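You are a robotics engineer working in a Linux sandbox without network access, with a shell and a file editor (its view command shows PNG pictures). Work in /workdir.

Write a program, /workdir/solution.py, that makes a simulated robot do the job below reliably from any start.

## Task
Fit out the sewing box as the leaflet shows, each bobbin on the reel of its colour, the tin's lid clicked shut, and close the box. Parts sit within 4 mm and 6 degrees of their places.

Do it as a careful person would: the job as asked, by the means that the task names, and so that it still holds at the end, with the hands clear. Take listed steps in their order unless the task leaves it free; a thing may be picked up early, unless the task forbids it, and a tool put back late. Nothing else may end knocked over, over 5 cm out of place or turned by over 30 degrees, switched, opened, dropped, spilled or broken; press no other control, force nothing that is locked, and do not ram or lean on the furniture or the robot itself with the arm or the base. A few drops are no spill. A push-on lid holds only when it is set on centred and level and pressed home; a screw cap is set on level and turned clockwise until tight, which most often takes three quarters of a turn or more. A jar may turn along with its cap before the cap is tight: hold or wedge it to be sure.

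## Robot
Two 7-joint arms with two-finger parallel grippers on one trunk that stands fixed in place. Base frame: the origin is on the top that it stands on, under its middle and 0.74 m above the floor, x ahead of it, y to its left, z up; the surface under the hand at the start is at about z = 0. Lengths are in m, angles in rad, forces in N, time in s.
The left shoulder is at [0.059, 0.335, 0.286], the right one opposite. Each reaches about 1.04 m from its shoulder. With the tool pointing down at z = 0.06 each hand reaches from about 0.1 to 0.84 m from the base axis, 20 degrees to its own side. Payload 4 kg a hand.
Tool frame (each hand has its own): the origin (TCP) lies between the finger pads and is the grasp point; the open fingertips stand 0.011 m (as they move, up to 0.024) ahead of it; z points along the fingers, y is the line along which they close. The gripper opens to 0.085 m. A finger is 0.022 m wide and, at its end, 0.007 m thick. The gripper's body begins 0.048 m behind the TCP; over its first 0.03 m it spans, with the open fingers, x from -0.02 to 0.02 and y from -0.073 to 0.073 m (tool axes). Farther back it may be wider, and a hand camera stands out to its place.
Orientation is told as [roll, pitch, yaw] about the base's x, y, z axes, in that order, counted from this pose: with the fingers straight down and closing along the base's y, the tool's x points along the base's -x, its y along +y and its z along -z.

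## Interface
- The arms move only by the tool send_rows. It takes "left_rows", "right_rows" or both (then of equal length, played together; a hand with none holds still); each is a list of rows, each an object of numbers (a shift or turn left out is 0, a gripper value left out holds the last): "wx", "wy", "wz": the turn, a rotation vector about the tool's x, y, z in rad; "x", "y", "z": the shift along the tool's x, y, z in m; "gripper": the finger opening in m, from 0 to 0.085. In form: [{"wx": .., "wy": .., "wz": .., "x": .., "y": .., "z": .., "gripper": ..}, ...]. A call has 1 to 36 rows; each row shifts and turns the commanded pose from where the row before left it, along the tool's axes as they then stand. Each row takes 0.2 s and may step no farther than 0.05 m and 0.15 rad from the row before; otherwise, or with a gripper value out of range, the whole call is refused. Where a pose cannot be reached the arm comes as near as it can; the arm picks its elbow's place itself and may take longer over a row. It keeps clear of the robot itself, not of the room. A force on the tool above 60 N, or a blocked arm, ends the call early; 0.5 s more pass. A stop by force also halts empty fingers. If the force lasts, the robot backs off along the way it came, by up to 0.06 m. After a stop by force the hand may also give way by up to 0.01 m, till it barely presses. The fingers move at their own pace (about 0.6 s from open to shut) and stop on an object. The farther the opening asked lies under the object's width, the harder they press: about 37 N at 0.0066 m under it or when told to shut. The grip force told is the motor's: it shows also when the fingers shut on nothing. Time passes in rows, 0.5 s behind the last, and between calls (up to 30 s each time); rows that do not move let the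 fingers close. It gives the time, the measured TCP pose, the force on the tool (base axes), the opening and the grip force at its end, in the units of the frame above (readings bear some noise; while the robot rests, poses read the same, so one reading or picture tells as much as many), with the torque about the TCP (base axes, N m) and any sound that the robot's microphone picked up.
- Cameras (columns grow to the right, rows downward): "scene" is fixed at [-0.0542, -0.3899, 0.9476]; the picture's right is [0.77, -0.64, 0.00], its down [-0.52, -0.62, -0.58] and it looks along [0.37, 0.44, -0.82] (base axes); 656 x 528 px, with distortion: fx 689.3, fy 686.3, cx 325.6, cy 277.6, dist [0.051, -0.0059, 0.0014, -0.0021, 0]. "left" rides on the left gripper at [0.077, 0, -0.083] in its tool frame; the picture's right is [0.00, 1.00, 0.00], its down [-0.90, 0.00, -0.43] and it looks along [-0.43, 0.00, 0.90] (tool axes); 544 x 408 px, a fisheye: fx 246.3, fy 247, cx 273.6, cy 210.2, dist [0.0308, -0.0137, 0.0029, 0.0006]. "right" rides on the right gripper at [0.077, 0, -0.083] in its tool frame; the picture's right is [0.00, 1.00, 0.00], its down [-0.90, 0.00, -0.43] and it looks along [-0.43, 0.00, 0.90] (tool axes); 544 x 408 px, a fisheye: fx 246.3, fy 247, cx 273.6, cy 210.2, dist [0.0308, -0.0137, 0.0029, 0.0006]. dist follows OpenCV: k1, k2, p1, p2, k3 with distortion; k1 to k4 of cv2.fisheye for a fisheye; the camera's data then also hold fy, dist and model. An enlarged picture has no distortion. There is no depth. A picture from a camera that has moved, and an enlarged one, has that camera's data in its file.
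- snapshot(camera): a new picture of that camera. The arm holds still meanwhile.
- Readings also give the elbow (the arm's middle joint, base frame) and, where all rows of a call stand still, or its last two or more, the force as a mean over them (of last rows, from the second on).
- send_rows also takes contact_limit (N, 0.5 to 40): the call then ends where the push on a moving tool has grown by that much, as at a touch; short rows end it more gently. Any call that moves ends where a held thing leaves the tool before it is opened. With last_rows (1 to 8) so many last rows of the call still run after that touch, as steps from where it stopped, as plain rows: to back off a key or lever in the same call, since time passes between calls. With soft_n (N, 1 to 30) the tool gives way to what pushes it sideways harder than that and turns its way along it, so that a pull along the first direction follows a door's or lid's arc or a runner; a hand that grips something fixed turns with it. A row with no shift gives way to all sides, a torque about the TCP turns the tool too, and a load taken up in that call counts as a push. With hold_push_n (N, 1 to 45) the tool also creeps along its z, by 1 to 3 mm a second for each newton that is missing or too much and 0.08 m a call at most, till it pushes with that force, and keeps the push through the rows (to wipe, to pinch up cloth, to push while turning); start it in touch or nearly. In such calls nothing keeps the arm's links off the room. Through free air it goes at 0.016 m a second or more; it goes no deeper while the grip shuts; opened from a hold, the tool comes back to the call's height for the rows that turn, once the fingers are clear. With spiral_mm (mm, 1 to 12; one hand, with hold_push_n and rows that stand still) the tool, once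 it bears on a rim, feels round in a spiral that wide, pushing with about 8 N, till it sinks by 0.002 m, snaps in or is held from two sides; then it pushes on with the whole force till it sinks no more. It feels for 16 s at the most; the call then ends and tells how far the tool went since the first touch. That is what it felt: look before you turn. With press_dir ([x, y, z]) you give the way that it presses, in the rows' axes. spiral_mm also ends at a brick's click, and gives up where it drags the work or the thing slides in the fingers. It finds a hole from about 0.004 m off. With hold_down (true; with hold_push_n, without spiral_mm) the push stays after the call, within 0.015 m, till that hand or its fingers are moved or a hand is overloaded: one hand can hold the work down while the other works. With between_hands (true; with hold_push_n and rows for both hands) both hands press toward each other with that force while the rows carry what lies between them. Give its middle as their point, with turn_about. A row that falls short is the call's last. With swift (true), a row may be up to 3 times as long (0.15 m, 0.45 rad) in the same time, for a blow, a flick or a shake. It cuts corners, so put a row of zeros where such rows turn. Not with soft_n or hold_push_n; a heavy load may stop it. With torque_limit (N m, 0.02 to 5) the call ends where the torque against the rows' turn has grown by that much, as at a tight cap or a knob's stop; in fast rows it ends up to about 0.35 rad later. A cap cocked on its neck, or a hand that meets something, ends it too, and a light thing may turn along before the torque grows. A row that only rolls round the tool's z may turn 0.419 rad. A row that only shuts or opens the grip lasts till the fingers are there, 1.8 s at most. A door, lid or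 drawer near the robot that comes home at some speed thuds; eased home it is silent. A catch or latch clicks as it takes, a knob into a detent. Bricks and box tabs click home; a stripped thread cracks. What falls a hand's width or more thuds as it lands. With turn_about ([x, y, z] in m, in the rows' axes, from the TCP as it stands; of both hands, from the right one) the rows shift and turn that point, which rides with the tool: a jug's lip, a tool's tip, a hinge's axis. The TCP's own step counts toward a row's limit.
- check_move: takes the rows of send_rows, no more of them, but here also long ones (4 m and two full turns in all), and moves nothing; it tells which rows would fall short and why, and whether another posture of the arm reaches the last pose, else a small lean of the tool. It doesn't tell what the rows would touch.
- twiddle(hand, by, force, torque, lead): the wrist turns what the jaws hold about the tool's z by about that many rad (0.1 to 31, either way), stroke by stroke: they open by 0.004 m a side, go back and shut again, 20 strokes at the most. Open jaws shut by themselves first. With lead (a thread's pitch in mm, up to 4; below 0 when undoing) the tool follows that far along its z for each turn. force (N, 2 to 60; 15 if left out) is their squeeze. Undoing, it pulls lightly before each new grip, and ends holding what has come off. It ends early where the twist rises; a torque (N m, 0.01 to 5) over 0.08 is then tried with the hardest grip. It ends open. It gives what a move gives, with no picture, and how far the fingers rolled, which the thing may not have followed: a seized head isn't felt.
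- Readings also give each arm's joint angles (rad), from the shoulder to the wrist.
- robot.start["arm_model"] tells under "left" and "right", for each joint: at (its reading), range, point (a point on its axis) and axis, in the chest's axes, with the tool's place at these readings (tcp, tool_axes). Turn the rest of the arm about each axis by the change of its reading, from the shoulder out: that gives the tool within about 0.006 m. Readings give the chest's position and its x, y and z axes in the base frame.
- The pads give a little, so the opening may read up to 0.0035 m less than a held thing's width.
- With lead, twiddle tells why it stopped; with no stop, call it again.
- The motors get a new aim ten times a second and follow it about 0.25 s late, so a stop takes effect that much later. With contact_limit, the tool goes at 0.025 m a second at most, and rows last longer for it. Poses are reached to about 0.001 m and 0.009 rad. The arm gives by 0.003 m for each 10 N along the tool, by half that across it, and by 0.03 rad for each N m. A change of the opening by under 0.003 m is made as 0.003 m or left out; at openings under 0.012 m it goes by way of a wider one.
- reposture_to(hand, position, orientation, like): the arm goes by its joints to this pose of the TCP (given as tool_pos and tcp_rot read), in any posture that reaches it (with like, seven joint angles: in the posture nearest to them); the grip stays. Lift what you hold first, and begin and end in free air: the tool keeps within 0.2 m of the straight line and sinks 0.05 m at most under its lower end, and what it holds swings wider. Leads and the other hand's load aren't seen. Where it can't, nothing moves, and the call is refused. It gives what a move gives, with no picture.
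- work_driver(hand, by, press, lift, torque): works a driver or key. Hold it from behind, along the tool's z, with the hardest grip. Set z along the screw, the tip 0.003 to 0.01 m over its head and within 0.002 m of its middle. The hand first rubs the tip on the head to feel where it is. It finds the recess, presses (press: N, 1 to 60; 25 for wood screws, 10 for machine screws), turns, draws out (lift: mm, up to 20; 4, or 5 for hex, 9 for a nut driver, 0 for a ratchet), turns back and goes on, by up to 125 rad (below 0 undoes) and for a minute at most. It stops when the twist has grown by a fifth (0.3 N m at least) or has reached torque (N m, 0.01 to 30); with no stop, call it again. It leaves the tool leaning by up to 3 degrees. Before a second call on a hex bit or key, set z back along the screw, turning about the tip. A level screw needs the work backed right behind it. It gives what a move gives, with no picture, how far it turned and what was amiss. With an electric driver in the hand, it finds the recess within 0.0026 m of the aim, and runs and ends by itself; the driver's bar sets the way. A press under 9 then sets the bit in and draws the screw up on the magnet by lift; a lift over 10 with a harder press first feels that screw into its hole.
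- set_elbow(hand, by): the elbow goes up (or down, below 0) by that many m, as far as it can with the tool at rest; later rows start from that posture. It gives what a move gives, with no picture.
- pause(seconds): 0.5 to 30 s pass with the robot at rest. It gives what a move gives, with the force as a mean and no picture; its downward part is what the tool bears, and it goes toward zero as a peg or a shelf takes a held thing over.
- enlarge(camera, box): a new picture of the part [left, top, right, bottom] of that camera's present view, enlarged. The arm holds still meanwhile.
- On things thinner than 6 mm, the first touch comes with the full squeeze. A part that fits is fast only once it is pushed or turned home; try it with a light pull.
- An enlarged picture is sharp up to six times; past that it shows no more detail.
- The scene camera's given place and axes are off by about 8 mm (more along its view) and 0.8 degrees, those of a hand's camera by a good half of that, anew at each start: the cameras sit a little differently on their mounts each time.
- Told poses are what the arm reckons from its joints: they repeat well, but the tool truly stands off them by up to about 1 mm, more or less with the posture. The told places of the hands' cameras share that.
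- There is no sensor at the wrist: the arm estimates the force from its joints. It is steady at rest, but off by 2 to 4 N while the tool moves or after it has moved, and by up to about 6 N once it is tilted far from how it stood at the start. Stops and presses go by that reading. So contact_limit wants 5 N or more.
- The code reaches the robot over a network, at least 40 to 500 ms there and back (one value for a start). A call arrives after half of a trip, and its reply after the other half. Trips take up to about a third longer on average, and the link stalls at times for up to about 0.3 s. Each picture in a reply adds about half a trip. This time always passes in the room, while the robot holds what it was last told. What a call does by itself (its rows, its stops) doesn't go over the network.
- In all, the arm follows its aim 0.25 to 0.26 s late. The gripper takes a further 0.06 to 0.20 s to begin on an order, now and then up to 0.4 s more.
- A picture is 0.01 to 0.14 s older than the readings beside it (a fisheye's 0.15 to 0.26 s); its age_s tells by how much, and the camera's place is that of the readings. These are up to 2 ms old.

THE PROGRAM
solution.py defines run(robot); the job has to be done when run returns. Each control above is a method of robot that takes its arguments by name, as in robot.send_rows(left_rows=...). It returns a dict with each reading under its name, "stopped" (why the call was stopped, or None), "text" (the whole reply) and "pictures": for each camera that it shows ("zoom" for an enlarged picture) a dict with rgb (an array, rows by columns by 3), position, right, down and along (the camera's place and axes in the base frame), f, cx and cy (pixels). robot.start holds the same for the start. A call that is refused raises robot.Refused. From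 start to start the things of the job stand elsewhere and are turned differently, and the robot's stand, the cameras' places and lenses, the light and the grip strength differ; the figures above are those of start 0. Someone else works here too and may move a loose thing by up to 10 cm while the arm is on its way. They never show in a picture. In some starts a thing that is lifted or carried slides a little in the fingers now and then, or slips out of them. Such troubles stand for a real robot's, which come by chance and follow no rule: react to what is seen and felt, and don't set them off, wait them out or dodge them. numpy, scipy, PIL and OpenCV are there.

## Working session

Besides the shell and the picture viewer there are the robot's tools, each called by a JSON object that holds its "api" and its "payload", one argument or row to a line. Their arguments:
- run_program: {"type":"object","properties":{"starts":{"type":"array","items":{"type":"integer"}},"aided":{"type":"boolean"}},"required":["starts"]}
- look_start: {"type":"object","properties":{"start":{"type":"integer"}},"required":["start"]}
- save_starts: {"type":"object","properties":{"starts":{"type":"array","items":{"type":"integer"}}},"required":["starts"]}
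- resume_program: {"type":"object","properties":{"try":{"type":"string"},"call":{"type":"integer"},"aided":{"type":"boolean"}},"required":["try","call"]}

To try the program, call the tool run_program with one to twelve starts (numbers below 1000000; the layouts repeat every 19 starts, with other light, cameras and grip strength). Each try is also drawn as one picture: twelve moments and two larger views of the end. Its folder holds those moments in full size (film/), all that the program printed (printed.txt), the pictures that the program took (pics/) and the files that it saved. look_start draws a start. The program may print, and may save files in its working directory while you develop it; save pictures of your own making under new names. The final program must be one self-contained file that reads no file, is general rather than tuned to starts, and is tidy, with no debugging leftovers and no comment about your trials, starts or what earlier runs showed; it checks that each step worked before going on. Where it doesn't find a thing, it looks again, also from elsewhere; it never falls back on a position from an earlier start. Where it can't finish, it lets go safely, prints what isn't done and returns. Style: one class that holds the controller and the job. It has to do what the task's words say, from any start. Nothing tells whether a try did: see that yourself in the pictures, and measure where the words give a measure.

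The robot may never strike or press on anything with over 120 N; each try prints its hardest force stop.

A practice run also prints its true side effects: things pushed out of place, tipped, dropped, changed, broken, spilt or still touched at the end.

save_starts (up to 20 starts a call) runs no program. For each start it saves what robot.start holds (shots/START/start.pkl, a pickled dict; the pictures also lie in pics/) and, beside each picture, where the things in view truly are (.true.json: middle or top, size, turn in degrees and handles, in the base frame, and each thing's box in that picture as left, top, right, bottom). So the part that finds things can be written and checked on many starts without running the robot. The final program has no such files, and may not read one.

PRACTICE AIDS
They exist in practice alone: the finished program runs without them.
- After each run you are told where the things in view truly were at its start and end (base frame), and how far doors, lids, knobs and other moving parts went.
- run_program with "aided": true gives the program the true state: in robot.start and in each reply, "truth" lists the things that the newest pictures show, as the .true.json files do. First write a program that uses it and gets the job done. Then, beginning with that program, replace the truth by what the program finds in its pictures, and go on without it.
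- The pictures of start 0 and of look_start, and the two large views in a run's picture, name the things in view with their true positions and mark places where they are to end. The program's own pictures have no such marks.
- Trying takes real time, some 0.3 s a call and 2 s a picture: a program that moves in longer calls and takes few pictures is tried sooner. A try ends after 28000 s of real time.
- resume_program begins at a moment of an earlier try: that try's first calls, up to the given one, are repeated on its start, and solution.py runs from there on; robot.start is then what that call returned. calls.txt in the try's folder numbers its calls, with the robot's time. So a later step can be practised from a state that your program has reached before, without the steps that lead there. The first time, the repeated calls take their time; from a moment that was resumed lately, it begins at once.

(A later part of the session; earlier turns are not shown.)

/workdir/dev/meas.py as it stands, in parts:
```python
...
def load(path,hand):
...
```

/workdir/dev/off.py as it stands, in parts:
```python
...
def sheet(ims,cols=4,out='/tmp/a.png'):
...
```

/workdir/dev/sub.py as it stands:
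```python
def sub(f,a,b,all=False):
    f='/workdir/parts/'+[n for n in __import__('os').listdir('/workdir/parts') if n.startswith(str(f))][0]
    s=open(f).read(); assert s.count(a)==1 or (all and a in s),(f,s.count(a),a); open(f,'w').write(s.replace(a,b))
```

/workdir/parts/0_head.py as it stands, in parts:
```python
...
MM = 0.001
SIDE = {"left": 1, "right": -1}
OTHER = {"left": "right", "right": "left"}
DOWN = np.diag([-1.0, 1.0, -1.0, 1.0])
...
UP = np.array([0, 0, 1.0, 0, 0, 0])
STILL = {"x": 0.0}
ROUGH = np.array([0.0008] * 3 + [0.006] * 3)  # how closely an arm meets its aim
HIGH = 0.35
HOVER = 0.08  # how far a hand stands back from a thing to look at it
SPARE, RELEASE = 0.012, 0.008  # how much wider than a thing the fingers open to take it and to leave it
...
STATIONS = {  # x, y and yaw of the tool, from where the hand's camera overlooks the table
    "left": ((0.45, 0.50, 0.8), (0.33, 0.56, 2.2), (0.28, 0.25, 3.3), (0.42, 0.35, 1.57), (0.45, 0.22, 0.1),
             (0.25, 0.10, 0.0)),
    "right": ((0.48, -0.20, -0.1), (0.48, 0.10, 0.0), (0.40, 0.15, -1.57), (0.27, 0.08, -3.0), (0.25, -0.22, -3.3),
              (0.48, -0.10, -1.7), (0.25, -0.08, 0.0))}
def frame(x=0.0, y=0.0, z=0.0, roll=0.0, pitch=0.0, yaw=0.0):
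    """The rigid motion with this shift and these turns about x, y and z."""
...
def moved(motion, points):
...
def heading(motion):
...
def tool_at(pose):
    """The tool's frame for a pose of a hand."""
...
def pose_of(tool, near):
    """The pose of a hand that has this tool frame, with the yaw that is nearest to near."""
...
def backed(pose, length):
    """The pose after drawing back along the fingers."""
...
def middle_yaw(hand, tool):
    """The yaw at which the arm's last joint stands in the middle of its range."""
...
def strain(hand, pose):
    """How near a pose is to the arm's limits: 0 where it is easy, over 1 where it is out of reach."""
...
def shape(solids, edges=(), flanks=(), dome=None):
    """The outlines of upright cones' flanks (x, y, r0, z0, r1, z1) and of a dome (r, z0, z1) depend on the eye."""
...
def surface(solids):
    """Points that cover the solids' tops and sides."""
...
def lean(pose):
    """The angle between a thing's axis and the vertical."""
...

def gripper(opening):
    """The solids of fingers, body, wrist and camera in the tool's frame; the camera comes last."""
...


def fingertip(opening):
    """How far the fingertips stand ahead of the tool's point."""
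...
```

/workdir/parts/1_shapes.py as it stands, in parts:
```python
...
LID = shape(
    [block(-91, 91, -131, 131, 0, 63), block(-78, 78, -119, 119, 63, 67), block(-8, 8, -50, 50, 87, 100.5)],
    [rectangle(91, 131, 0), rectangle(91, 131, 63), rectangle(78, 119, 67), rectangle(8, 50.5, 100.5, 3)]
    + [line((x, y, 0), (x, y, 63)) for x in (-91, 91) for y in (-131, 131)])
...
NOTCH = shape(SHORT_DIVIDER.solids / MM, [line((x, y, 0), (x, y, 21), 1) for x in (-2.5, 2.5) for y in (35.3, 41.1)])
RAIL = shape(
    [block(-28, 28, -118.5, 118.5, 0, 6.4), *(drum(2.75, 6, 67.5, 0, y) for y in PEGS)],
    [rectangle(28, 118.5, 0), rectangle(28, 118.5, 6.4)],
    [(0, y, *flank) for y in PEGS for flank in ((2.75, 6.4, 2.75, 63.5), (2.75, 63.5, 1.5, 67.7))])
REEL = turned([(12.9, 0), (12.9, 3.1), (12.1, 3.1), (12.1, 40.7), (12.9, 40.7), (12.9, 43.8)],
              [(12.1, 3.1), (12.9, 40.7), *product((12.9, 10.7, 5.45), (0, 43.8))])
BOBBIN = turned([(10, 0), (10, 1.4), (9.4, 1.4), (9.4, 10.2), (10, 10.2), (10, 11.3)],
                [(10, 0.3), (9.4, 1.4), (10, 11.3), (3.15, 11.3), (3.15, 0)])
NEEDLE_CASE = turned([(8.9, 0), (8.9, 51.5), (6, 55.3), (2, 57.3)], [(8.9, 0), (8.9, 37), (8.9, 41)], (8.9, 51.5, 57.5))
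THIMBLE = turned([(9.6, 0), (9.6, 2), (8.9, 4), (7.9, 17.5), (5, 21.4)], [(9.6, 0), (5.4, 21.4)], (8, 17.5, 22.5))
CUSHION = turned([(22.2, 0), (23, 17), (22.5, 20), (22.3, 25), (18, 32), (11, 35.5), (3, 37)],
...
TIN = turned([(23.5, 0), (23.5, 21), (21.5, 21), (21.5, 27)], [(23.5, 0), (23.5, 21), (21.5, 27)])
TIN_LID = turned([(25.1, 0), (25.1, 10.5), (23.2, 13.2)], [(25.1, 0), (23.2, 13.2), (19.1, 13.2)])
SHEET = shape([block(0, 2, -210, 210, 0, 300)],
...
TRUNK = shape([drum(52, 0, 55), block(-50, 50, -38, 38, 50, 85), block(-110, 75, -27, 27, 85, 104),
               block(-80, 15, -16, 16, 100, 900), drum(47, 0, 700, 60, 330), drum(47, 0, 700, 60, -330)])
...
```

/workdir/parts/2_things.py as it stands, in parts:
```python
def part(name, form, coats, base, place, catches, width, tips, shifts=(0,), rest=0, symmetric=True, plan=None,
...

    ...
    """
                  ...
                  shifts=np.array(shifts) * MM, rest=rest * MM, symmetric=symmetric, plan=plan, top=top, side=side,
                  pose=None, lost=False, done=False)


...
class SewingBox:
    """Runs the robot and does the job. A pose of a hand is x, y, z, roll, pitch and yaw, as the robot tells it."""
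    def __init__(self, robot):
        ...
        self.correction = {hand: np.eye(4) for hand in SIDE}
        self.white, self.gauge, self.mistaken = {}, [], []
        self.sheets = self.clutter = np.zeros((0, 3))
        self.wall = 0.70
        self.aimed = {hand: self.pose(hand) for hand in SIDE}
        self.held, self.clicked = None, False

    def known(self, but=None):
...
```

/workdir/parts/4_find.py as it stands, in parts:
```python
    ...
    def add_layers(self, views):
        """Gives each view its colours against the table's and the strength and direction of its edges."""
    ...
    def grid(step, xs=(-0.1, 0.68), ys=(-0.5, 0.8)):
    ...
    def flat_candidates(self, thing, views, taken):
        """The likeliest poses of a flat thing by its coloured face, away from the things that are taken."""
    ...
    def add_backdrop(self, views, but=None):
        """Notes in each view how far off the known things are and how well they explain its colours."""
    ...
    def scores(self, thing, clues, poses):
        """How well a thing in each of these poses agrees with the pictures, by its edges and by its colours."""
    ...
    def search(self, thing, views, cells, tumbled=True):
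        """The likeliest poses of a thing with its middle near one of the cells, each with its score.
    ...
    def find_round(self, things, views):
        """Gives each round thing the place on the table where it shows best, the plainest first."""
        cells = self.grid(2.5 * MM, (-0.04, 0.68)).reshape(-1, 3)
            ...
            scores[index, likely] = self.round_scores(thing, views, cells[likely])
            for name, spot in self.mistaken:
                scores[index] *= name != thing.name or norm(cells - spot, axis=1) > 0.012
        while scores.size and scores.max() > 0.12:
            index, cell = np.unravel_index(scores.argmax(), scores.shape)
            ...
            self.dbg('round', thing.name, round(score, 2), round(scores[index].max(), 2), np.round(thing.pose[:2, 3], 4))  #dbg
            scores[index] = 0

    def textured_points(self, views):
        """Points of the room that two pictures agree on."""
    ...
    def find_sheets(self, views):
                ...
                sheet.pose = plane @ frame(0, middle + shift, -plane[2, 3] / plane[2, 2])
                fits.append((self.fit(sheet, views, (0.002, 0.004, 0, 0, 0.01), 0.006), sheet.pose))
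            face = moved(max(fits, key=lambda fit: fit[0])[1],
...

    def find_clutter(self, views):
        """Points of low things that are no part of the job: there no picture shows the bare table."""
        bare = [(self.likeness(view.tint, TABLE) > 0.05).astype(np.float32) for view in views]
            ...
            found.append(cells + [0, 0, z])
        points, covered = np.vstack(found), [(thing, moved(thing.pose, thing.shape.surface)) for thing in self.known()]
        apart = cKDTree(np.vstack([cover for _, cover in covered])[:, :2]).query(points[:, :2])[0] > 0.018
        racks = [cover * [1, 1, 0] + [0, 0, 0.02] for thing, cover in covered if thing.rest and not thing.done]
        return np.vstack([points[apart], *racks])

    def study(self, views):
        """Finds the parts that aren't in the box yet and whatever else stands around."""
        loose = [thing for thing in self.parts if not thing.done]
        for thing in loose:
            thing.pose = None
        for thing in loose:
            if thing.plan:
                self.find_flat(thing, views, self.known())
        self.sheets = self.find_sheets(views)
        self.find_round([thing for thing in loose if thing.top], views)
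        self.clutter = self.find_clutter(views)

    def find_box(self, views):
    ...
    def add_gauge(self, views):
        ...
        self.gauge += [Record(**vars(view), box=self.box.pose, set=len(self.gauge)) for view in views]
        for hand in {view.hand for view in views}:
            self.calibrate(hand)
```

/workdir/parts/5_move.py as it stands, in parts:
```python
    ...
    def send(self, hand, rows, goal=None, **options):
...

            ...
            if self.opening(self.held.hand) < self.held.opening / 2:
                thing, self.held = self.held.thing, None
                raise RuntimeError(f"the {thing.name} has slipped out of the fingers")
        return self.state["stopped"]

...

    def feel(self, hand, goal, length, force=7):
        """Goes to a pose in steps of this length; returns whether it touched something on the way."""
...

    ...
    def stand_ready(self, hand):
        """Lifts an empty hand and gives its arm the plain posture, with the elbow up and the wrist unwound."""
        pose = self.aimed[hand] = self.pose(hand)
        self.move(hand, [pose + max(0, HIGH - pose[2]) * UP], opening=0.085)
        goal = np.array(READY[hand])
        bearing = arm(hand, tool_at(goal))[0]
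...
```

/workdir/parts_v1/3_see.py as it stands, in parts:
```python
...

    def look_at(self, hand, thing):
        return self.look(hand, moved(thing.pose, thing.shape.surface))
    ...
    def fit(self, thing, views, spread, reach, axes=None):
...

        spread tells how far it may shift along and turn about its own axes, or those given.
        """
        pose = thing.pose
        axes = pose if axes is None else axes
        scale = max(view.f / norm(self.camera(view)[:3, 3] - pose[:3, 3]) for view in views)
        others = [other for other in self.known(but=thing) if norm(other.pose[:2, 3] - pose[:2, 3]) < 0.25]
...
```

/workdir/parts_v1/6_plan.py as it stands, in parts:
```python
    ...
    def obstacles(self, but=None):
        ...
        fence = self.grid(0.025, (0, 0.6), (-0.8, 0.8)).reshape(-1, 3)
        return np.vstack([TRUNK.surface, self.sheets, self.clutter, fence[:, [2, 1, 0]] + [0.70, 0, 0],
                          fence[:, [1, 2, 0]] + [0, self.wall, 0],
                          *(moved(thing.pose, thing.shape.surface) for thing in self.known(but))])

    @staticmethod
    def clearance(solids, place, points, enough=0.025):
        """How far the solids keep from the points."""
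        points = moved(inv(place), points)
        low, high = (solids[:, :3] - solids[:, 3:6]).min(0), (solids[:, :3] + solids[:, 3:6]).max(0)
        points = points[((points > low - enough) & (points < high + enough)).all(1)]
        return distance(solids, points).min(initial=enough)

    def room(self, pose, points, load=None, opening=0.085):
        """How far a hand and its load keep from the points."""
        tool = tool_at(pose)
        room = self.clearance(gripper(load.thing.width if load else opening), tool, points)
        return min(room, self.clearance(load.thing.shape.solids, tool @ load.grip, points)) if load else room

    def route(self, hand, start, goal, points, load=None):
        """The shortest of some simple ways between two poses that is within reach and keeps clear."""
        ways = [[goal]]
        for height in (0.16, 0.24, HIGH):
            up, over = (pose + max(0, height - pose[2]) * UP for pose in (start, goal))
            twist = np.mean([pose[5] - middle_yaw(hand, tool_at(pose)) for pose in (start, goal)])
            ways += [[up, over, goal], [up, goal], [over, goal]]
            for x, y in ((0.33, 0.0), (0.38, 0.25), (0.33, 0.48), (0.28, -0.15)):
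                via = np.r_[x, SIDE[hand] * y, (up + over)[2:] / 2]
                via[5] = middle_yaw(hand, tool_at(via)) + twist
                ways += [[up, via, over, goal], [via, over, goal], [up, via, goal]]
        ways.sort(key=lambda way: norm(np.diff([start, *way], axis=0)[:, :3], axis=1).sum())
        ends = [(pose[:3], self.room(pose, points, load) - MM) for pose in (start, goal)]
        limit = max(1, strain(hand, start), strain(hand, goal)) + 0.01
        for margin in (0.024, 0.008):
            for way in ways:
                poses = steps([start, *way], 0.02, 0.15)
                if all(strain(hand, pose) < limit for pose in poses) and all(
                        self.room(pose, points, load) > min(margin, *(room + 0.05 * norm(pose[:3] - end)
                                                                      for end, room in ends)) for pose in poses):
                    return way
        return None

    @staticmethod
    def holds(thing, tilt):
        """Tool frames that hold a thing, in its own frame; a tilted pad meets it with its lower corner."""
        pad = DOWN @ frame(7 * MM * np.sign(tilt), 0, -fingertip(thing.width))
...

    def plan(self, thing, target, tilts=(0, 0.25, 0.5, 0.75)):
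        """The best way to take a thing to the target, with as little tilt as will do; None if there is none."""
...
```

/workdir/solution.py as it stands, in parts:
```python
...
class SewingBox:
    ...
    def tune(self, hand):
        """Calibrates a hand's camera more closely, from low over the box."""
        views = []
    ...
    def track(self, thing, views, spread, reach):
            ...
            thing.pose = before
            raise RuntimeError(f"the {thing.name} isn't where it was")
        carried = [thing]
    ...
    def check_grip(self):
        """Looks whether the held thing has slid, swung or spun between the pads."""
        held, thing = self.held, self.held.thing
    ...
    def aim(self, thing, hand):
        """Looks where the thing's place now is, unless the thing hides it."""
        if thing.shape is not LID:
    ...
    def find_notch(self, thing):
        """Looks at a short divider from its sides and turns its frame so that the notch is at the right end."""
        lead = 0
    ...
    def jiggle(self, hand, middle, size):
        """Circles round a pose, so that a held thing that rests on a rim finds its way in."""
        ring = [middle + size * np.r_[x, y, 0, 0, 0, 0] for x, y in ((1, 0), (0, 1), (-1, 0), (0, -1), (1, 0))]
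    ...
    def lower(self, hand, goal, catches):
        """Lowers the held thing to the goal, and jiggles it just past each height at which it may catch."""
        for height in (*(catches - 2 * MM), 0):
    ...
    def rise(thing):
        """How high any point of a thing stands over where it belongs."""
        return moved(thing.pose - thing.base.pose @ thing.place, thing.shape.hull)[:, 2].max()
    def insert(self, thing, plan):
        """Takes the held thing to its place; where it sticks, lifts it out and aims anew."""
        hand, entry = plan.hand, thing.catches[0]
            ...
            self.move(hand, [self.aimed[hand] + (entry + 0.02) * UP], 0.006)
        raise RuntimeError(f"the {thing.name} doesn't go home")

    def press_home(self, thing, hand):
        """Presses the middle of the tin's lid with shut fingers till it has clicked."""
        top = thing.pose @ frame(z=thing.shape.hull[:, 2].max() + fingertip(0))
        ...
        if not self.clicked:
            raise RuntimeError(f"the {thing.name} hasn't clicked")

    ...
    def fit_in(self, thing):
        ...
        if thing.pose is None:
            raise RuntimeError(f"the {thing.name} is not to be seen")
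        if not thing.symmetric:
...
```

```bash
cd /workdir && cat > /tmp/p.py <<'E'
exec(open('/workdir/dev/sub.py').read())
sub(0,'''def gripper(opening):''','''def lowest(solids, place):
    """The height of the solids' lowest corner."""
    return (moved(place, solids[:, :3])[:, 2] - solids[:, 3:6] @ abs(place[2, :3])).min()


def grounded(form, pose):
    """The pose moved up or down till the shape touches the table."""
    return frame(z=-moved(pose, form.hull)[:, 2].min()) @ pose


def gripper(opening):''')
sub(0,'''HIGH = 0.35
''','''SLIDING = (0.002, 0.002, 0, 0, 0, 0.02)  # how far a thing that stands on something may be off its known pose
UPRIGHT = 0.12
HIGH = 0.35
''')
sub(1,"[(9.6, 0), (5.4, 21.4)], (8","[(9.6, 0), (7.6, 0), (5.4, 21.4)], (8")
sub(1,"[(25.1, 0), (23.2, 13.2), (19.1, 13.2)])","[(25.1, 0), (22.5, 0), (23.2, 13.2), (19.1, 13.2)])")
sub(2,"pose=None, lost=False, done=False)","pose=None, spot=None, done=False, rounds=0, tried=[])")
sub(2,"self.sheets = self.clutter = np.zeros((0, 3))","self.sheets = self.racks = self.clutter = np.zeros((0, 3))")
sub(2,"self.white, self.gauge, self.mistaken = {}, [], []","self.white, self.gauge = {}, []")
sub(2,"self.held, self.clicked = None, False","self.held, self.clicked, self.surveyed = None, False, False")
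sub(3,'''        spread tells how far it may shift along and turn about its own axes, or those given.
        """
        pose = thing.pose
        axes = pose if axes is None else axes
''','''        spread tells how far it may shift along and turn about the room's axes, or those given.
        """
        pose = thing.pose
        axes = frame(*moved(pose, thing.shape.middle)) if axes is None else axes
''')
sub(3,'''    def look_at(self''','''    def look_wide(self, hand):
        return [self.enlarge(hand, (left, 8, left + 260, 268)) for left in (22, 262)]

    def look_at(self''')
sub(4,"self.fit(sheet, views, (0.002, 0.004, 0, 0, 0.01), 0.006)","self.fit(sheet, views, (0.002, 0.004, 0, 0, 0.01), 0.006, sheet.pose)")
sub(4,'''            for name, spot in self.mistaken:
                scores[index] *= name != thing.name or norm(cells - spot, axis=1) > 0.012
        while''','''        doubtful = list(things)
        while''')
sub(4,'''            scores[index] = 0

''','''            if score > max(0.3, 2 * scores[index].max() - 0.1):
                doubtful = [other for other in doubtful if other is not thing]
            scores[index] = 0
        return doubtful

''')
sub(4,'''the place on the table where it shows best, the plainest first."""''','''the place where it shows best, the plainest first; returns the doubtful ones."""''')
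sub(4,'''        points, covered = np.vstack(found), [(thing, moved(thing.pose, thing.shape.surface)) for thing in self.known()]
        apart = cKDTree(np.vstack([cover for _, cover in covered])[:, :2]).query(points[:, :2])[0] > 0.018
        racks = [cover * [1, 1, 0] + [0, 0, 0.02] for thing, cover in covered if thing.rest and not thing.done]
        return np.vstack([points[apart], *racks])
''','''        self.clutter = np.vstack(found)
        for thing in self.known():
            self.unclutter(thing)

    def unclutter(self, thing):
        cover = cKDTree(moved(thing.pose, thing.shape.surface)[:, :2])
        self.clutter = self.clutter[cover.query(self.clutter[:, :2])[0] > 0.018]
''')
sub(4,'''"""Points of low things that''','''"""Notes points of low things that''')
sub(4,'''        """Finds the parts that aren't in the box yet and whatever else stands around."""
        loose = [thing for thing in self.parts if not thing.done]
        for thing in loose:
            thing.pose = None
        for thing in loose:
            if thing.plan:
                self.find_flat(thing, views, self.known())
        self.sheets = self.find_sheets(views)
        self.find_round([thing for thing in loose if thing.top], views)
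        self.clutter = self.find_clutter(views)
''','''        """Finds the parts and whatever else stands around; returns the parts that want a closer look."""
        for thing in self.parts:
            thing.pose = None
        for thing in self.parts:
            if thing.plan:
                self.find_flat(thing, views, self.known())
        self.racks = np.vstack([self.racks[:0], *(moved(thing.pose, thing.shape.surface) * [1, 1, 0] + [0, 0, 0.02]
                                                  for thing in self.known() if thing.rest)])
        self.sheets = self.find_sheets(views)
        doubtful = self.find_round([thing for thing in self.parts if thing.top], views)
        self.find_clutter(views)
        return doubtful + [thing for thing in self.parts if thing.plan and thing.pose is None]
''')
sub(4,'''        for hand in {view.hand for view in views}:
            self.calibrate(hand)''','''        for hand in {view.hand for view in views}:
            self.calibrate(hand)

''')
sub(5,'''                thing, self.held = self.held.thing, None
                raise RuntimeError(f"the {thing.name} has slipped out of the fingers")''','''                thing, self.held = self.held.thing, None
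                raise self.lose(thing, "has slipped out of the fingers")''')
sub(5,'''    def feel(self''','''    def draw_back(self, hand):
        """Draws a hand back along its fingers, as far as the arm goes."""
        self.send(hand, self.rows(hand, [backed(self.aimed[hand], HOVER)], 0.015, 1) + [STILL])

    def feel(self''')
sub(5,'''        pose = self.aimed[hand] = self.pose(hand)
        self.move(hand, [pose + max(0, HIGH - pose[2]) * UP], opening=0.085)
''','''        pose = self.aimed[hand] = self.pose(hand)
        self.send(hand, self.rows(hand, [pose + max(0, HIGH - pose[2]) * UP], 0.04, 1) + [STILL])
''')
sub(6,"np.vstack([TRUNK.surface, self.sheets, self.clutter, fence[:, [2, 1, 0]] + [0.70, 0, 0],\n                          fence[:, [1, 2, 0]] + [0, self.wall, 0],",
      "np.vstack([TRUNK.surface, self.sheets, self.racks, self.clutter,\n                          fence[:, [2, 1, 0]] + [0.70, 0, 0], fence[:, [1, 2, 0]] + [0, self.wall, 0],")
sub(6,'''        """How far a hand and its load keep from the points."""
        tool = tool_at(pose)
        room = self.clearance(gripper(load.thing.width if load else opening), tool, points)
''','''        """How far a hand keeps from the table, and it and its load from the points."""
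        tool, solids = tool_at(pose), gripper(load.thing.width if load else opening)
        room = min(self.clearance(solids, tool, points), lowest(solids, tool) + MM)
''')
s=open('/workdir/parts/6_plan.py').read()
a=s.index('    @staticmethod\n    def holds'); b=s.index('    @staticmethod\n    def way_out')
s=s[:a]+'''    @staticmethod
    def holds(thing, tilt, makeshift):
        """Tool frames that hold a thing, in its own frame; a tilted pad meets it with its lower corner.

        Makeshift holds, good enough to set it aside, may also be higher up or off the pads' middle.
        """
        tips, offsets = thing.tips, [7 * MM * np.sign(tilt)]
        if makeshift and thing.shape is not LID:
            top = thing.shape.hull[:, 2].max()
            tips, offsets = [*tips, 0.45 * top, 0.6 * top], [0, -3 * MM, 3 * MM, -7 * MM, 7 * MM]
        return [frame(shift, 0, tip + 4 * MM * abs(np.sin(tilt)), pitch=tilt) @ DOWN
                @ frame(offset, 0, -fingertip(thing.width)) for tip, offset, shift in product(tips, offsets, thing.shifts)]

    def stances(self, thing, place, hold, points, spare):
        """For each hand the turns about the thing's axis at which it can take this hold there, best first."""
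        found, solids = {hand: [] for hand in SIDE}, gripper(thing.width + spare)
        points = points[norm(points[:, :2] - place[:2, 3], axis=1) < 0.15 + points[:, 2] + 0.3 * norm(hold[:2, 2])]
        turns = np.pi * (np.array([0.5, -0.5]) if thing.plan else np.arange(24) / 12)
        for turn in turns - np.pi / 2 * (thing.shape is RAIL and lean(thing.pose) > 1):
            tool = place @ frame(yaw=turn) @ hold
            bottom = lowest(solids, tool)
            if bottom < 0.8 * MM or lowest(solids[-4:], tool) < 5 * MM or abs(tool[2, 1]) > 0.1 + 0.6 * bool(thing.plan):
                continue
            near = points[points[:, 2] > bottom - 3 * MM]
            room = min(self.clearance(solids[:-2], tool, near, 0.012), self.clearance(solids[-2:], tool, near) - 0.004)
            for hand in SIDE if room > MM else ():
                pose = pose_of(tool, middle_yaw(hand, tool))
                effort = max(strain(hand, pose), strain(hand, backed(pose, HOVER)))
                if effort < 1:
                    again = sum(norm(pose - other) < 0.4 for other in thing.tried)
                    found[hand].append(Record(turn=turn, pose=pose, room=room, cost=effort ** 2 + 4 * MM / room + again))
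        return {hand: sorted(options, key=lambda option: option.cost) for hand, options in found.items()}

    def options(self, thing, target, tilt, makeshift):
        """Ways to take a thing to the target with the tool tilted against it by this much, each with a cost."""
        points, found = self.obstacles(thing), []
        for rank, hold in enumerate(self.holds(thing, tilt, makeshift)):
            picks = self.stances(thing, thing.pose, hold, points, SPARE)
            puts = self.stances(thing, target, hold, points, RELEASE) if any(picks.values()) else picks
            for hand in SIDE:
                for pick, put in product(picks[hand][:6], puts[hand][:6]):
                    if thing.symmetric or pick.turn == put.turn:
                        cost = (pick.cost + put.cost + (0.03 if makeshift else 0.15) * rank + 0.1 * self.parked(hand)
                                + 1.5 * (abs(pick.pose[3:5]).sum() + abs(put.pose[3:5]).sum())
                                + 0.04 * (abs(pick.pose[5] - put.pose[5]) + abs(pick.pose[5] - self.pose(hand)[5])))
                        found.append(Record(hand=hand, hold=frame(yaw=put.turn) @ hold, spin=pick.turn - put.turn,
                                            pick=pick.pose, put=put.pose, cost=cost, room=min(pick.room, put.room)))
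        return found

'''+s[b:]
a=s.index('    def plan(self')
s=s[:a]+'''    def plan(self, thing, target, makeshift=False):
        """The best way to take a thing to the target, with as little tilt as will do; None if there is none."""
        found, slopes = [], (lean(thing.pose), lean(target))
        tilts = [tilt for tilt in np.arange(0, np.pi, 0.25 - 0.1 * makeshift)
                 if all(abs(tilt - slope) < 0.8 + 0.4 * makeshift for slope in slopes)]
        for index, tilt in enumerate(sorted(tilts, key=lambda tilt: abs(tilt - np.mean(slopes)))):
            found += [plan for signed in {tilt, -tilt} for plan in self.options(thing, target, signed, makeshift)]
            found.sort(key=lambda plan: plan.cost)
            failed = []
            for plan in found:
                if plan.cost > 3 + index + 1.5 * np.ptp(slopes) and index < len(tilts) - 1:
                    break
                if not any(other.hand == plan.hand and norm(other.pick - plan.pick) + norm(other.put - plan.put) < 0.2
                           for other in failed):
                    self.dbg('plan', thing.name, plan.hand, np.round(plan.pick, 3), np.round(plan.put, 3), round(plan.cost, 2), round(plan.room, 4))  #dbg
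                    if self.workable(thing, target, plan):
                        return plan
                    failed.append(plan)
                    plan.cost = np.inf
                if len(failed) > 7:
                    break
            found = [plan for plan in found if plan.cost < np.inf]
        return None

    def free_spots(self, thing, slope):
        """Poses on the table, leaning by slope, in which a thing can be left for a while; the roomiest first."""
        form, tree = thing.shape, cKDTree(self.obstacles(thing)[:, :2])
        cells = self.grid(0.02, (0.2, 0.5), (-0.25, 0.5)).reshape(-1, 3)
        cells = cells[norm(cells[:, :2] - thing.pose[:2, 3], axis=1) > 0.06 * (lean(thing.pose) < UPRIGHT)]
        found = []
        for yaw in np.arange(8) * np.pi / 4 if thing.plan or slope else (0,):
            pose = grounded(form, frame(pitch=slope, yaw=yaw) @ frame(*-form.middle))
            cover = moved(pose, form.surface[::len(form.surface) // 150 + 1])
            room = tree.query((cells[:, None] + cover)[..., :2], distance_upper_bound=0.07)[0].min(1).clip(0, 0.07)
            found += [(0.1 * norm(cell - [0.33, 0, 0]) - free, frame(*cell) @ pose)
                      for cell, free in zip(cells, room) if free > 0.008]
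        spots = []
        for _, spot in sorted(found, key=lambda option: option[0]):
            if all(norm(spot[:2, 3] - other[:2, 3]) / 0.08 + norm(spot[:3, 1] - other[:3, 1]) > 1 for other in spots):
                spots.append(spot)
        return spots[:6]

'''
open('/workdir/parts/6_plan.py','w').write(s)
E
python3 /tmp/p.py && cat > parts/7_job.py <<'E'
    # Looking round

    def overlook(self, shift=0.0):
        """Pictures of the whole table from both hands' cameras, with their stations turned by shift."""
        views = []
        for hand, stations in STATIONS.items():
            for x, y, yaw in stations:
                self.travel(hand, (x, y, HIGH, 0, 0, yaw - SIDE[hand] * shift), 0.085)
                views += self.look_wide(hand)
        self.add_layers(views)
        self.dbg('survey', views)  #dbg
        return views

    def survey(self):
        """Calibrates the cameras and finds all that stands on the table."""
        self.gauge = []
        for hand in SIDE:
            self.stand_ready(hand)
        views = self.overlook(0.1 * self.parts[0].rounds - 0.1)
        for guess in self.flat_candidates(self.box, views, [])[:1]:
            self.box.pose = guess
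            self.add_gauge(views)
        self.find_box(views)
        for view in self.gauge:
            view.box = self.box.pose
        for hand in reversed(SIDE):
            self.tune(hand)
        self.find_box(views)
        doubtful, lid = self.study(views), self.parts[-1]
        if lid.pose is not None:
            self.wall = max(self.wall, moved(lid.pose, lid.shape.surface)[:, 1].max() + 0.006)
        self.surveyed = True
        for thing in doubtful:
            if thing.pose is None or not self.examine(thing, thing.pose):
                self.seek(thing, views)

    def tune(self, hand):
        """Calibrates a hand's camera more closely, from low over the box."""
        views = []
        for twist in (-2.0, -0.7, 0.7, 2.0):
            pose = np.r_[self.box.pose[:2, 3], 0.13, 0, 0, 0]
            pose[5] = middle_yaw(hand, tool_at(pose)) + SIDE[hand] * twist
            pose[:2] += 0.05 * np.array([np.cos(pose[5]), np.sin(pose[5])])
            self.travel(hand, pose)
            views.append(self.look_at(hand, self.box))
        self.add_gauge(views)

    def face(self, spot, bearings, heights):
        """Takes a hand to where its camera looks at a spot along one of the bearings; returns the hand, if any."""
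        points, found = self.obstacles(), []
        for height, hand, bearing in product(heights, SIDE, bearings):
            tool = frame(*spot[:2], height, yaw=bearing) @ frame(-0.35 * height) @ DOWN
            pose = pose_of(tool, middle_yaw(hand, tool))
            if strain(hand, pose) < 0.95 and self.room(pose, points) > 0.012:
                found.append((strain(hand, pose) + 0.5 * self.parked(hand) + 15 * height, hand, pose))
        for _, hand, pose in sorted(found, key=lambda option: option[0])[:5]:
            self.park(OTHER[hand])
            way = self.route(hand, self.pose(hand), pose, points)
            if way and self.reaches(hand, way):
                self.move(hand, way, opening=0.085)
                return hand
        return None

    def go_round(self, spot, heights, sides):
        """Faces a spot from so many sides, one after the other, and yields the hand that does."""
        for side in np.arange(sides) * 2 * np.pi / sides:
            hand = self.face(spot, side + np.array([-0.5, 0, 0.5]), heights)
            if hand:
                yield hand

    def examine(self, thing, guess):
        """Takes a close look at a thing's guessed pose, however it lies there; returns whether it is there."""
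        form, middle = thing.shape, moved(guess, thing.shape.middle)
        thing.pose = guess
        heights = max(0.11, 0.06 + form.radius, 0.07 + middle[2]) + np.array([0, 0.05, 0.12])
        views = [self.look(hand, moved(guess, form.hull), 0.025) for hand in self.go_round(middle, heights, 3)]
        self.add_layers(views)
        self.add_backdrop(views, thing)
        clues, fits = self.clues(thing, views, middle, 0.5 * MM), [(0.25, None)]
        cells = middle + 2 * MM * (np.indices((13, 13, 5)).reshape(3, -1).T - [6, 6, 2])
        for _, thing.pose in self.search(thing, views, cells, thing.base is not None)[:5] if len(views) > 1 else ():
            support = self.fit(thing, views, [0.002] * 3 + [0.03] * 3, 0.002)
            colours = self.scores(thing, clues, thing.pose[None])[1, 0]
            fits.append((support * colours ** 0.25 + 0.04 * (lean(thing.pose) < UPRIGHT), thing.pose))
            self.dbg('examined', thing.name, round(_, 2), round(support, 2), round(colours, 2), round(fits[-1][0], 2), np.round(moved(thing.pose, form.middle) * 1000), round(lean(thing.pose), 2))  #dbg
        self.dbg('survey', views)  #dbg
        thing.pose = max(fits, key=lambda fit: fit[0])[1]
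        if thing.pose is not None:
            self.settle(thing)
            self.unclutter(thing)
        return thing.pose is not None

    @staticmethod
    def settle(thing):
        """Rounds off a found pose: upright or on the table where it nearly is, and a round thing's x level or up."""
        form, pose = thing.shape, thing.pose @ frame(*thing.shape.middle)
        if (form is REEL or form is BOBBIN) and lean(pose) > np.pi / 2:
            pose = pose @ frame(roll=np.pi)
        if not thing.plan:
            pose = pose @ frame(yaw=np.arctan2(pose[2, 1], pose[2, 0]))
        if lean(pose) < UPRIGHT:
            pose = frame(*pose[:3, 3], yaw=heading(pose))
        pose = pose @ frame(*-form.middle)
        thing.pose = grounded(form, pose) if moved(pose, form.hull)[:, 2].min() < 3.5 * MM else pose

    def seek(self, thing, views, spot=None):
        """Examines the likeliest places of a thing in these pictures, near a spot or anywhere, till it is found."""
        cells = self.grid(4 * MM).reshape(-1, 3)
        if spot is not None:
            cells = cells[norm(cells[:, :2] - spot[:2], axis=1) < 0.24]
        cells = cells[cKDTree(self.sheets[:, :2]).query(cells[:, :2], distance_upper_bound=0.01)[0] > 0.008]
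        self.add_backdrop(views, thing)
        cells, seen = np.vstack([cells + [0, 0, z] for z in (0.006, 0.02, 0.04, 0.06)]), []
        for score, guess in self.search(thing, views, cells, thing.base is not None):
            middle = moved(guess, thing.shape.middle)
            self.dbg('guess', thing.name, round(score, 2), np.round(middle * 1000), round(lean(guess), 2))  #dbg
            if score > 0.08 and len(seen) < 3 and all(norm(middle - other) > 0.015 for other in seen):
                if self.examine(thing, guess):
                    return True
                seen.append(middle)
        return False

    def locate(self, thing):
        """Looks for a missing thing: round the spot where it was last, then twice over the whole table."""
        spot, thing.spot = thing.spot, None
        if spot is not None:
            views = [view for hand in self.go_round(spot, (0.2, 0.27, HIGH), 4) for view in self.look_wide(hand)]
            self.add_layers(views)
            self.dbg('survey', views)  #dbg
            if views and self.seek(thing, views, spot):
                return
        if not any(self.seek(thing, self.overlook(shift)) for shift in (0, 0.3)):
            raise RuntimeError(f"the {thing.name} is not to be seen")

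    def lose(self, thing, how):
        """Notes that a thing has to be looked for; returns the error that tells so."""
        thing.spot, thing.pose, thing.done = moved(thing.pose, thing.shape.middle), None, False
        return RuntimeError(f"the {thing.name} {how}")

    def track(self, thing, hand, spread=SLIDING, reach=0.004):
        """Looks at a thing and corrects its pose; returns the view."""
        before, view = thing.pose, self.look_at(hand, thing)
        if self.fit(thing, [view], spread, reach) < (0.45 if thing.plan else 0.28):
            thing.pose = before
            raise self.lose(thing, "isn't where it was")
        self.take_along(thing, before)
        return view

    def take_along(self, thing, before):
        """Corrects the poses of all that sits in or on a thing that was at another pose before."""
        carried = [thing]
        for other in self.parts:
            if other.done and any(other.base is base for base in carried):
                other.pose = thing.pose @ inv(before) @ other.pose
                carried.append(other)

    def find_notch(self, thing):
        """Looks at a short divider from its sides and turns its frame so that the notch is at the right end."""
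        lead = 0
        for turn in (0, np.pi):
            hand = self.face(thing.pose[:3, 3], heading(thing.pose) + turn + np.array([-0.2, 0, 0.2]), (0.12, 0.15))
            if hand:
                view = self.track(thing, hand)
                ends = [self.align([view], NOTCH, lambda _, view: inv(self.camera(view)) @ thing.pose @ frame(yaw=end),
                                   [0], [4], self.known(but=thing))[1][0] for end in (0, np.pi)]
                lead += np.nan_to_num(ends[0] - ends[1])
                self.dbg('notch', np.round(ends, 2))  #dbg
            if abs(lead) > 0.25:
                break
        thing.pose = thing.pose @ frame(yaw=np.pi * (lead < 0))

    # Handling

    def pick(self, thing, plan):
        hand = plan.hand
        thing.tried.append(plan.pick)
        self.travel(hand, backed(plan.pick, HOVER), thing.width + SPARE)
        thing.pose = thing.pose @ frame(yaw=plan.spin)
        self.track(thing, hand)
        goal = pose_of(thing.pose @ plan.hold, plan.pick[5])
        self.move(hand, [backed(goal, 0.055)], 0.02)
        if self.feel(hand, goal, 0.005) and norm((self.pose(hand) - goal)[:3]) > 0.003:
            raise self.lose(thing, "is blocked by something")
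        self.set_fingers(hand, 0)
        if not 0.75 * thing.width - 2 * MM < self.opening(hand) < thing.width + 3 * MM:
            raise self.lose(thing, "isn't between the fingers")
        tool = self.tool(hand)
        thing.pose = frame(*-moved(inv(tool), thing.pose[:3, 3])[1] * tool[:3, 1]) @ thing.pose
        self.fit(thing, [self.look_at(hand, thing)], np.array(SLIDING) / 2, 0.002)
        self.held = Record(thing=thing, hand=hand, grip=inv(tool) @ thing.pose, opening=self.opening(hand),
                           origin=(thing.pose, goal))
        self.move(hand, self.way_out(self.aimed[hand]), 0.015)

    def check_grip(self):
        """Looks whether the held thing has slid, swung or spun between the pads."""
        held, thing = self.held, self.held.thing
        tool, view = self.tool(held.hand), self.look_at(held.hand, thing)
        pads, expected = tool @ frame(z=fingertip(held.opening) - 8 * MM), tool @ held.grip

        def tried(pose, bonus=0.0):
            thing.pose = pose
            spread = (0.0003, 0.0002, 0.001, 0.002, 0.006, 0.003 * bool(thing.plan))
            return self.fit(thing, [view], spread, 0.001, pads) + bonus, thing.pose

        slides = [frame(z=slide * MM) for slide in (-9, -6, -3, 3, 6, 10, 15)]
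        angles = (-0.2, -0.1, -0.04, 0.04, 0.1, 0.2)
        swings = [pads @ frame(pitch=angle) @ inv(pads) for angle in angles]
        spins = [expected @ frame(yaw=angle) @ inv(expected) for angle in angles if thing.shape is RAIL]
        best = first = tried(expected, 0.05)
        for changes in (slides, swings, spins, slides):
            best = max([best, *(tried(change @ best[1]) for change in changes)], key=lambda fit: fit[0])
            if best is first and best[0] > 0.75:
                break
        self.dbg('grip', round(first[0] - 0.05, 2), round(best[0], 2), np.round((best[1] - expected)[:3, 3] * 1000, 1), np.round(Rotation.from_matrix((inv(expected) @ best[1])[:3, :3]).as_rotvec(), 3))  #dbg
        if norm(moved(best[1] - expected, thing.shape.hull), axis=1).max() > (2 if thing.plan else 3) * MM:
            held.grip = inv(tool) @ best[1]
            self.dbg('SLID')  #dbg
        thing.pose = tool @ held.grip

    def aim(self, thing, hand):
        """Looks where the thing's place now is, unless the thing hides it."""
        if thing.shape is not LID:
            self.track(self.box, hand, (0.002, 0.002, 0.001, 0, 0, 0.01))
            if thing.base.top:
                self.track(thing.base, hand, reach=0.002)
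        return self.home(thing)

    @staticmethod
    def home(thing):
        return thing.base.pose @ thing.place

    def jiggle(self, hand, middle, size):
        """Circles round a pose, so that a held thing that rests on a rim finds its way in."""
        ring = [middle + size * np.r_[x, y, 0, 0, 0, 0] for x, y in ((1, 0), (0, 1), (-1, 0), (0, -1), (1, 0))]
        self.send(hand, self.rows(hand, [middle, *ring, middle], MM, 1), middle)

    def lower(self, thing, hand, goal):
        """Lowers the held thing to the goal, and jiggles it just past each height at which it may catch."""
        play = (2.3 if thing.plan else 1.2) * MM
        for height in (*(thing.catches - 2 * MM), 0):
            level = goal + height * UP
            for size in (play, play + 0.8 * MM, 0):
                self.feel(hand, level, 1.5 * MM, 9)
                short = self.pose(hand)[2] - level[2]
                self.dbg('lower', round(height * 1000), np.round((self.pose(hand) - level) * 1000, 1))  #dbg
                if short < 2.5 * MM:
                    break
                if not size:
                    return
                self.jiggle(hand, level + (short - 2 * MM) * UP, size)
            if height:
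                self.jiggle(hand, level, play)

    def rise(self, thing):
        """How high any point of a thing stands over where it belongs."""
        return moved(thing.pose - self.home(thing), thing.shape.hull)[:, 2].max()

    def is_home(self, thing):
        """Whether a thing sits in its place, turned any way that makes no difference."""
        offset = inv(self.home(thing)) @ thing.pose
        turn = abs(heading(offset)) if thing.plan else 0
        return (norm(offset[:2, 3]) < 4 * MM and self.rise(thing) < (4.5 if thing.shape is TIN_LID else 3.5) * MM
                and lean(offset) < 0.1 and min(turn, np.pi - turn * thing.symmetric) < 0.1)

    def insert(self, thing, hand, yaw):
        """Takes the held thing to its place; where it sticks, lifts it out and aims anew."""
        entry = thing.catches[0]
        for offset in (0, 0, 0.8, -0.8, 1.5, -1.5):
            self.check_grip()
            goal = pose_of(self.aim(thing, hand) @ inv(self.held.grip), yaw)
            if thing.plan:
                self.move(hand, [goal + (entry + 0.012) * UP], 0.015)
                goal = pose_of(self.aim(thing, hand) @ frame(0, offset * MM) @ inv(self.held.grip), yaw)
            self.move(hand, [goal + (entry + 0.006) * UP], 0.015)
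            if thing.shape is TIN_LID:
                self.clicked = False
                self.feel(hand, goal - 3 * MM * UP, MM, 12)
            else:
                self.lower(thing, hand, goal)
            self.check_grip()
            self.dbg('rise', round(self.rise(thing) * 1000, 1), np.round((inv(self.home(thing)) @ thing.pose)[:2, 3] * 1000, 1))  #dbg
            if self.is_home(thing):
                return
            self.move(hand, [self.aimed[hand] + (entry + 0.02) * UP], 0.006)
        raise RuntimeError(f"the {thing.name} doesn't go home")

    def press_home(self, thing, hand):
        """Presses the middle of the tin's lid with shut fingers till it has clicked."""
        top = thing.pose @ frame(z=thing.shape.hull[:, 2].max() + fingertip(0))
        goal = np.r_[top[:3, 3], 0, 0, self.aimed[hand][5]]
        for force in (32, 42):
            self.move(hand, [goal + 0.05 * UP], 0.02, 0)
            self.move(hand, [goal + 0.008 * UP], 0.01)
            self.feel(hand, goal - 3 * MM * UP, MM)
            self.push_down(hand, force)
            self.draw_back(hand)
            if self.clicked:
                return self.set_fingers(hand, 0.06)
        raise self.lose(thing, "hasn't clicked")

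    def put(self, thing, plan):
        """Sets the held thing into its place and checks that it stays there."""
        hand = plan.hand
        thing.tried.append(plan.put)
        self.travel(hand, self.above(plan.put, self.home(thing)))
        self.insert(thing, hand, plan.put[5])
        self.release(hand)
        thing.pose = self.home(thing)
        if thing.shape is TIN_LID:
            self.press_home(thing, hand)
        support = self.fit(thing, [self.look_at(hand, thing)], SLIDING, 0.003)
        self.dbg('placed', np.round((inv(self.home(thing)) @ thing.pose)[:3, 3] * 1000, 1))  #dbg
        if support < 0.4 or not self.is_home(thing):
            raise self.lose(thing, "doesn't sit in its place")
        thing.done = True

    def release(self, hand):
        thing, self.held = self.held.thing, None
        self.set_fingers(hand, thing.width + RELEASE)
        self.move(hand, [backed(self.aimed[hand], HOVER)], 0.015)

    def set_down(self, spot, pose):
        """Leaves the held thing at a spot, with the hand near this pose."""
        hand, thing = self.held.hand, self.held.thing
        self.travel(hand, self.above(pose, spot))
        self.check_grip()
        goal = pose_of(spot @ inv(self.held.grip), pose[5])
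        self.move(hand, [goal + (0.012 + 3 * thing.rest) * UP], 0.02)
        self.feel(hand, goal, MM)
        self.release(hand)
        thing.pose = spot
        if lean(spot) > UPRIGHT:
            self.lose(thing, "may have tipped")

    def set_aside(self, thing):
        """Takes a thing to a free place and stands it up there, or turns it that way; returns whether it could."""
        slopes = [slope for slope in (0, 1.1, np.pi / 2) if slope < lean(thing.pose) + UPRIGHT]
        for slope in slopes:
            for spot in self.free_spots(thing, slope):
                plan = self.plan(thing, frame(z=2 * MM * (len(slopes) > 1)) @ spot, makeshift=True)
                if plan:
                    self.pick(thing, plan)
                    self.set_down(frame(z=2 * MM * (len(slopes) > 1)) @ spot, plan.put)
                    thing.pose = None if slope else spot
                    return True
        return False

    def make_room(self, thing):
        """Sets a thing aside that can't be taken to its place from where it is, or else one of its neighbours."""
        near = [(norm(other.pose[:2, 3] - thing.pose[:2, 3]) - other.shape.radius, other)
                for other in self.known(but=thing) if other.top and not other.done]
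        near = [other for gap, other in sorted(near, key=lambda pair: pair[0]) if gap < 0.09 + thing.shape.radius]
        if not any(self.set_aside(other) for other in [thing] * (not thing.rest) + near):
            raise self.lose(thing, "is out of the hands' reach")

    # The job

    def inspect(self):
        """Looks the box over from two sides and checks that all parts still sit in it."""
        fitted, views = [thing for thing in self.parts if thing.done], []
        for hand in self.go_round(self.box.pose[:3, 3], (0.17,), 2):
            views.append(self.track(self.box, hand, (0.002, 0.002, 0.001, 0, 0, 0.01)))
        for thing in fitted if views else ():
            pose = thing.pose
            support = self.fit(thing, views, SLIDING, 0.002)
            thing.pose = pose
            if support < 0.35:
                raise self.lose(thing, "doesn't sit in its place any more")

    def find_box_again(self):
        """Looks for the box; all that it holds has moved with it."""
        before = self.box.before
        fitted = [(thing, thing.pose) for thing in self.parts if thing.done]
        for thing, _ in fitted:
            thing.pose = None
        self.locate(self.box)
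        self.box.pose = max((self.box.pose @ frame(yaw=turn) for turn in (0, np.pi)), key=lambda pose: pose[:2, 0] @ before[:2, 0])
        for thing, pose in fitted:
            thing.pose = self.box.pose @ inv(before) @ pose

    def fit_in(self, thing):
        """Does the next step towards having a thing in its place."""
        self.dbg('part', thing.name)  #dbg
        for hand in SIDE:
            self.unwind(hand)
        for other in (self.box, *self.parts):
            if other.pose is None and (other is thing or other is self.box or other.spot is not None):
                self.locate(other)
        if self.is_home(thing) and (self.clicked or thing.shape is not TIN_LID):
            thing.done = True
            return
        if thing.shape is LID:
            self.inspect()
        if not thing.symmetric and lean(thing.pose) < UPRIGHT:
            self.find_notch(thing)
        plan = (thing.plan or lean(thing.pose) < UPRIGHT) and self.plan(thing, self.home(thing))
        if plan:
            self.pick(thing, plan)
            self.put(thing, plan)
        else:
            self.make_room(thing)

    def recover(self):
        """Puts back what a hand holds, or failing that lowers it where it is, and draws the hands clear."""
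        if self.held and self.held.origin:
            origin, self.held.origin = self.held.origin, None
            self.set_down(*origin)
        elif self.held:
            hand, thing = self.held.hand, self.held.thing
            self.feel(hand, self.aimed[hand] - moved(thing.pose, thing.shape.hull)[:, 2].min() * UP, 0.003)
            self.held = None
            self.lose(thing, "has been let go")
        for hand in SIDE:
            if not self.parked(hand):
                self.set_fingers(hand, self.opening(hand) + RELEASE)
                self.draw_back(hand)
                self.stand_ready(hand)

    def attempt(self, step, *things):
        """Does a step; after a trouble, says what it was and clears up."""
        for action in (lambda: step(*things), self.recover, self.recover, self.recover):
            try:
                return action()
            except (RuntimeError, self.robot.Refused) as trouble:
                print(f"At {self.state['time']:.0f} s: {trouble}")
                self.dbg('TROUBLE', trouble)  #dbg

    def run(self):
        self.dbg('resume')  #dbg
        while waiting := [thing for thing in self.parts if not thing.done]:
            waiting[0].rounds += 1
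            if waiting[0].rounds > ROUNDS:
                break
            self.attempt(self.fit_in, waiting[0]) if self.surveyed else self.attempt(self.survey)
        for hand in SIDE:
            self.attempt(self.park, hand)
        print("Not in place:", ", ".join(thing.name for thing in waiting)) if waiting else print("The box is fitted out and closed.")
        self.dbg('part', 'end')  #dbg
#DBGMETHOD


def run(robot):
    SewingBox(robot).run()
E
```

```text
(no output)
```

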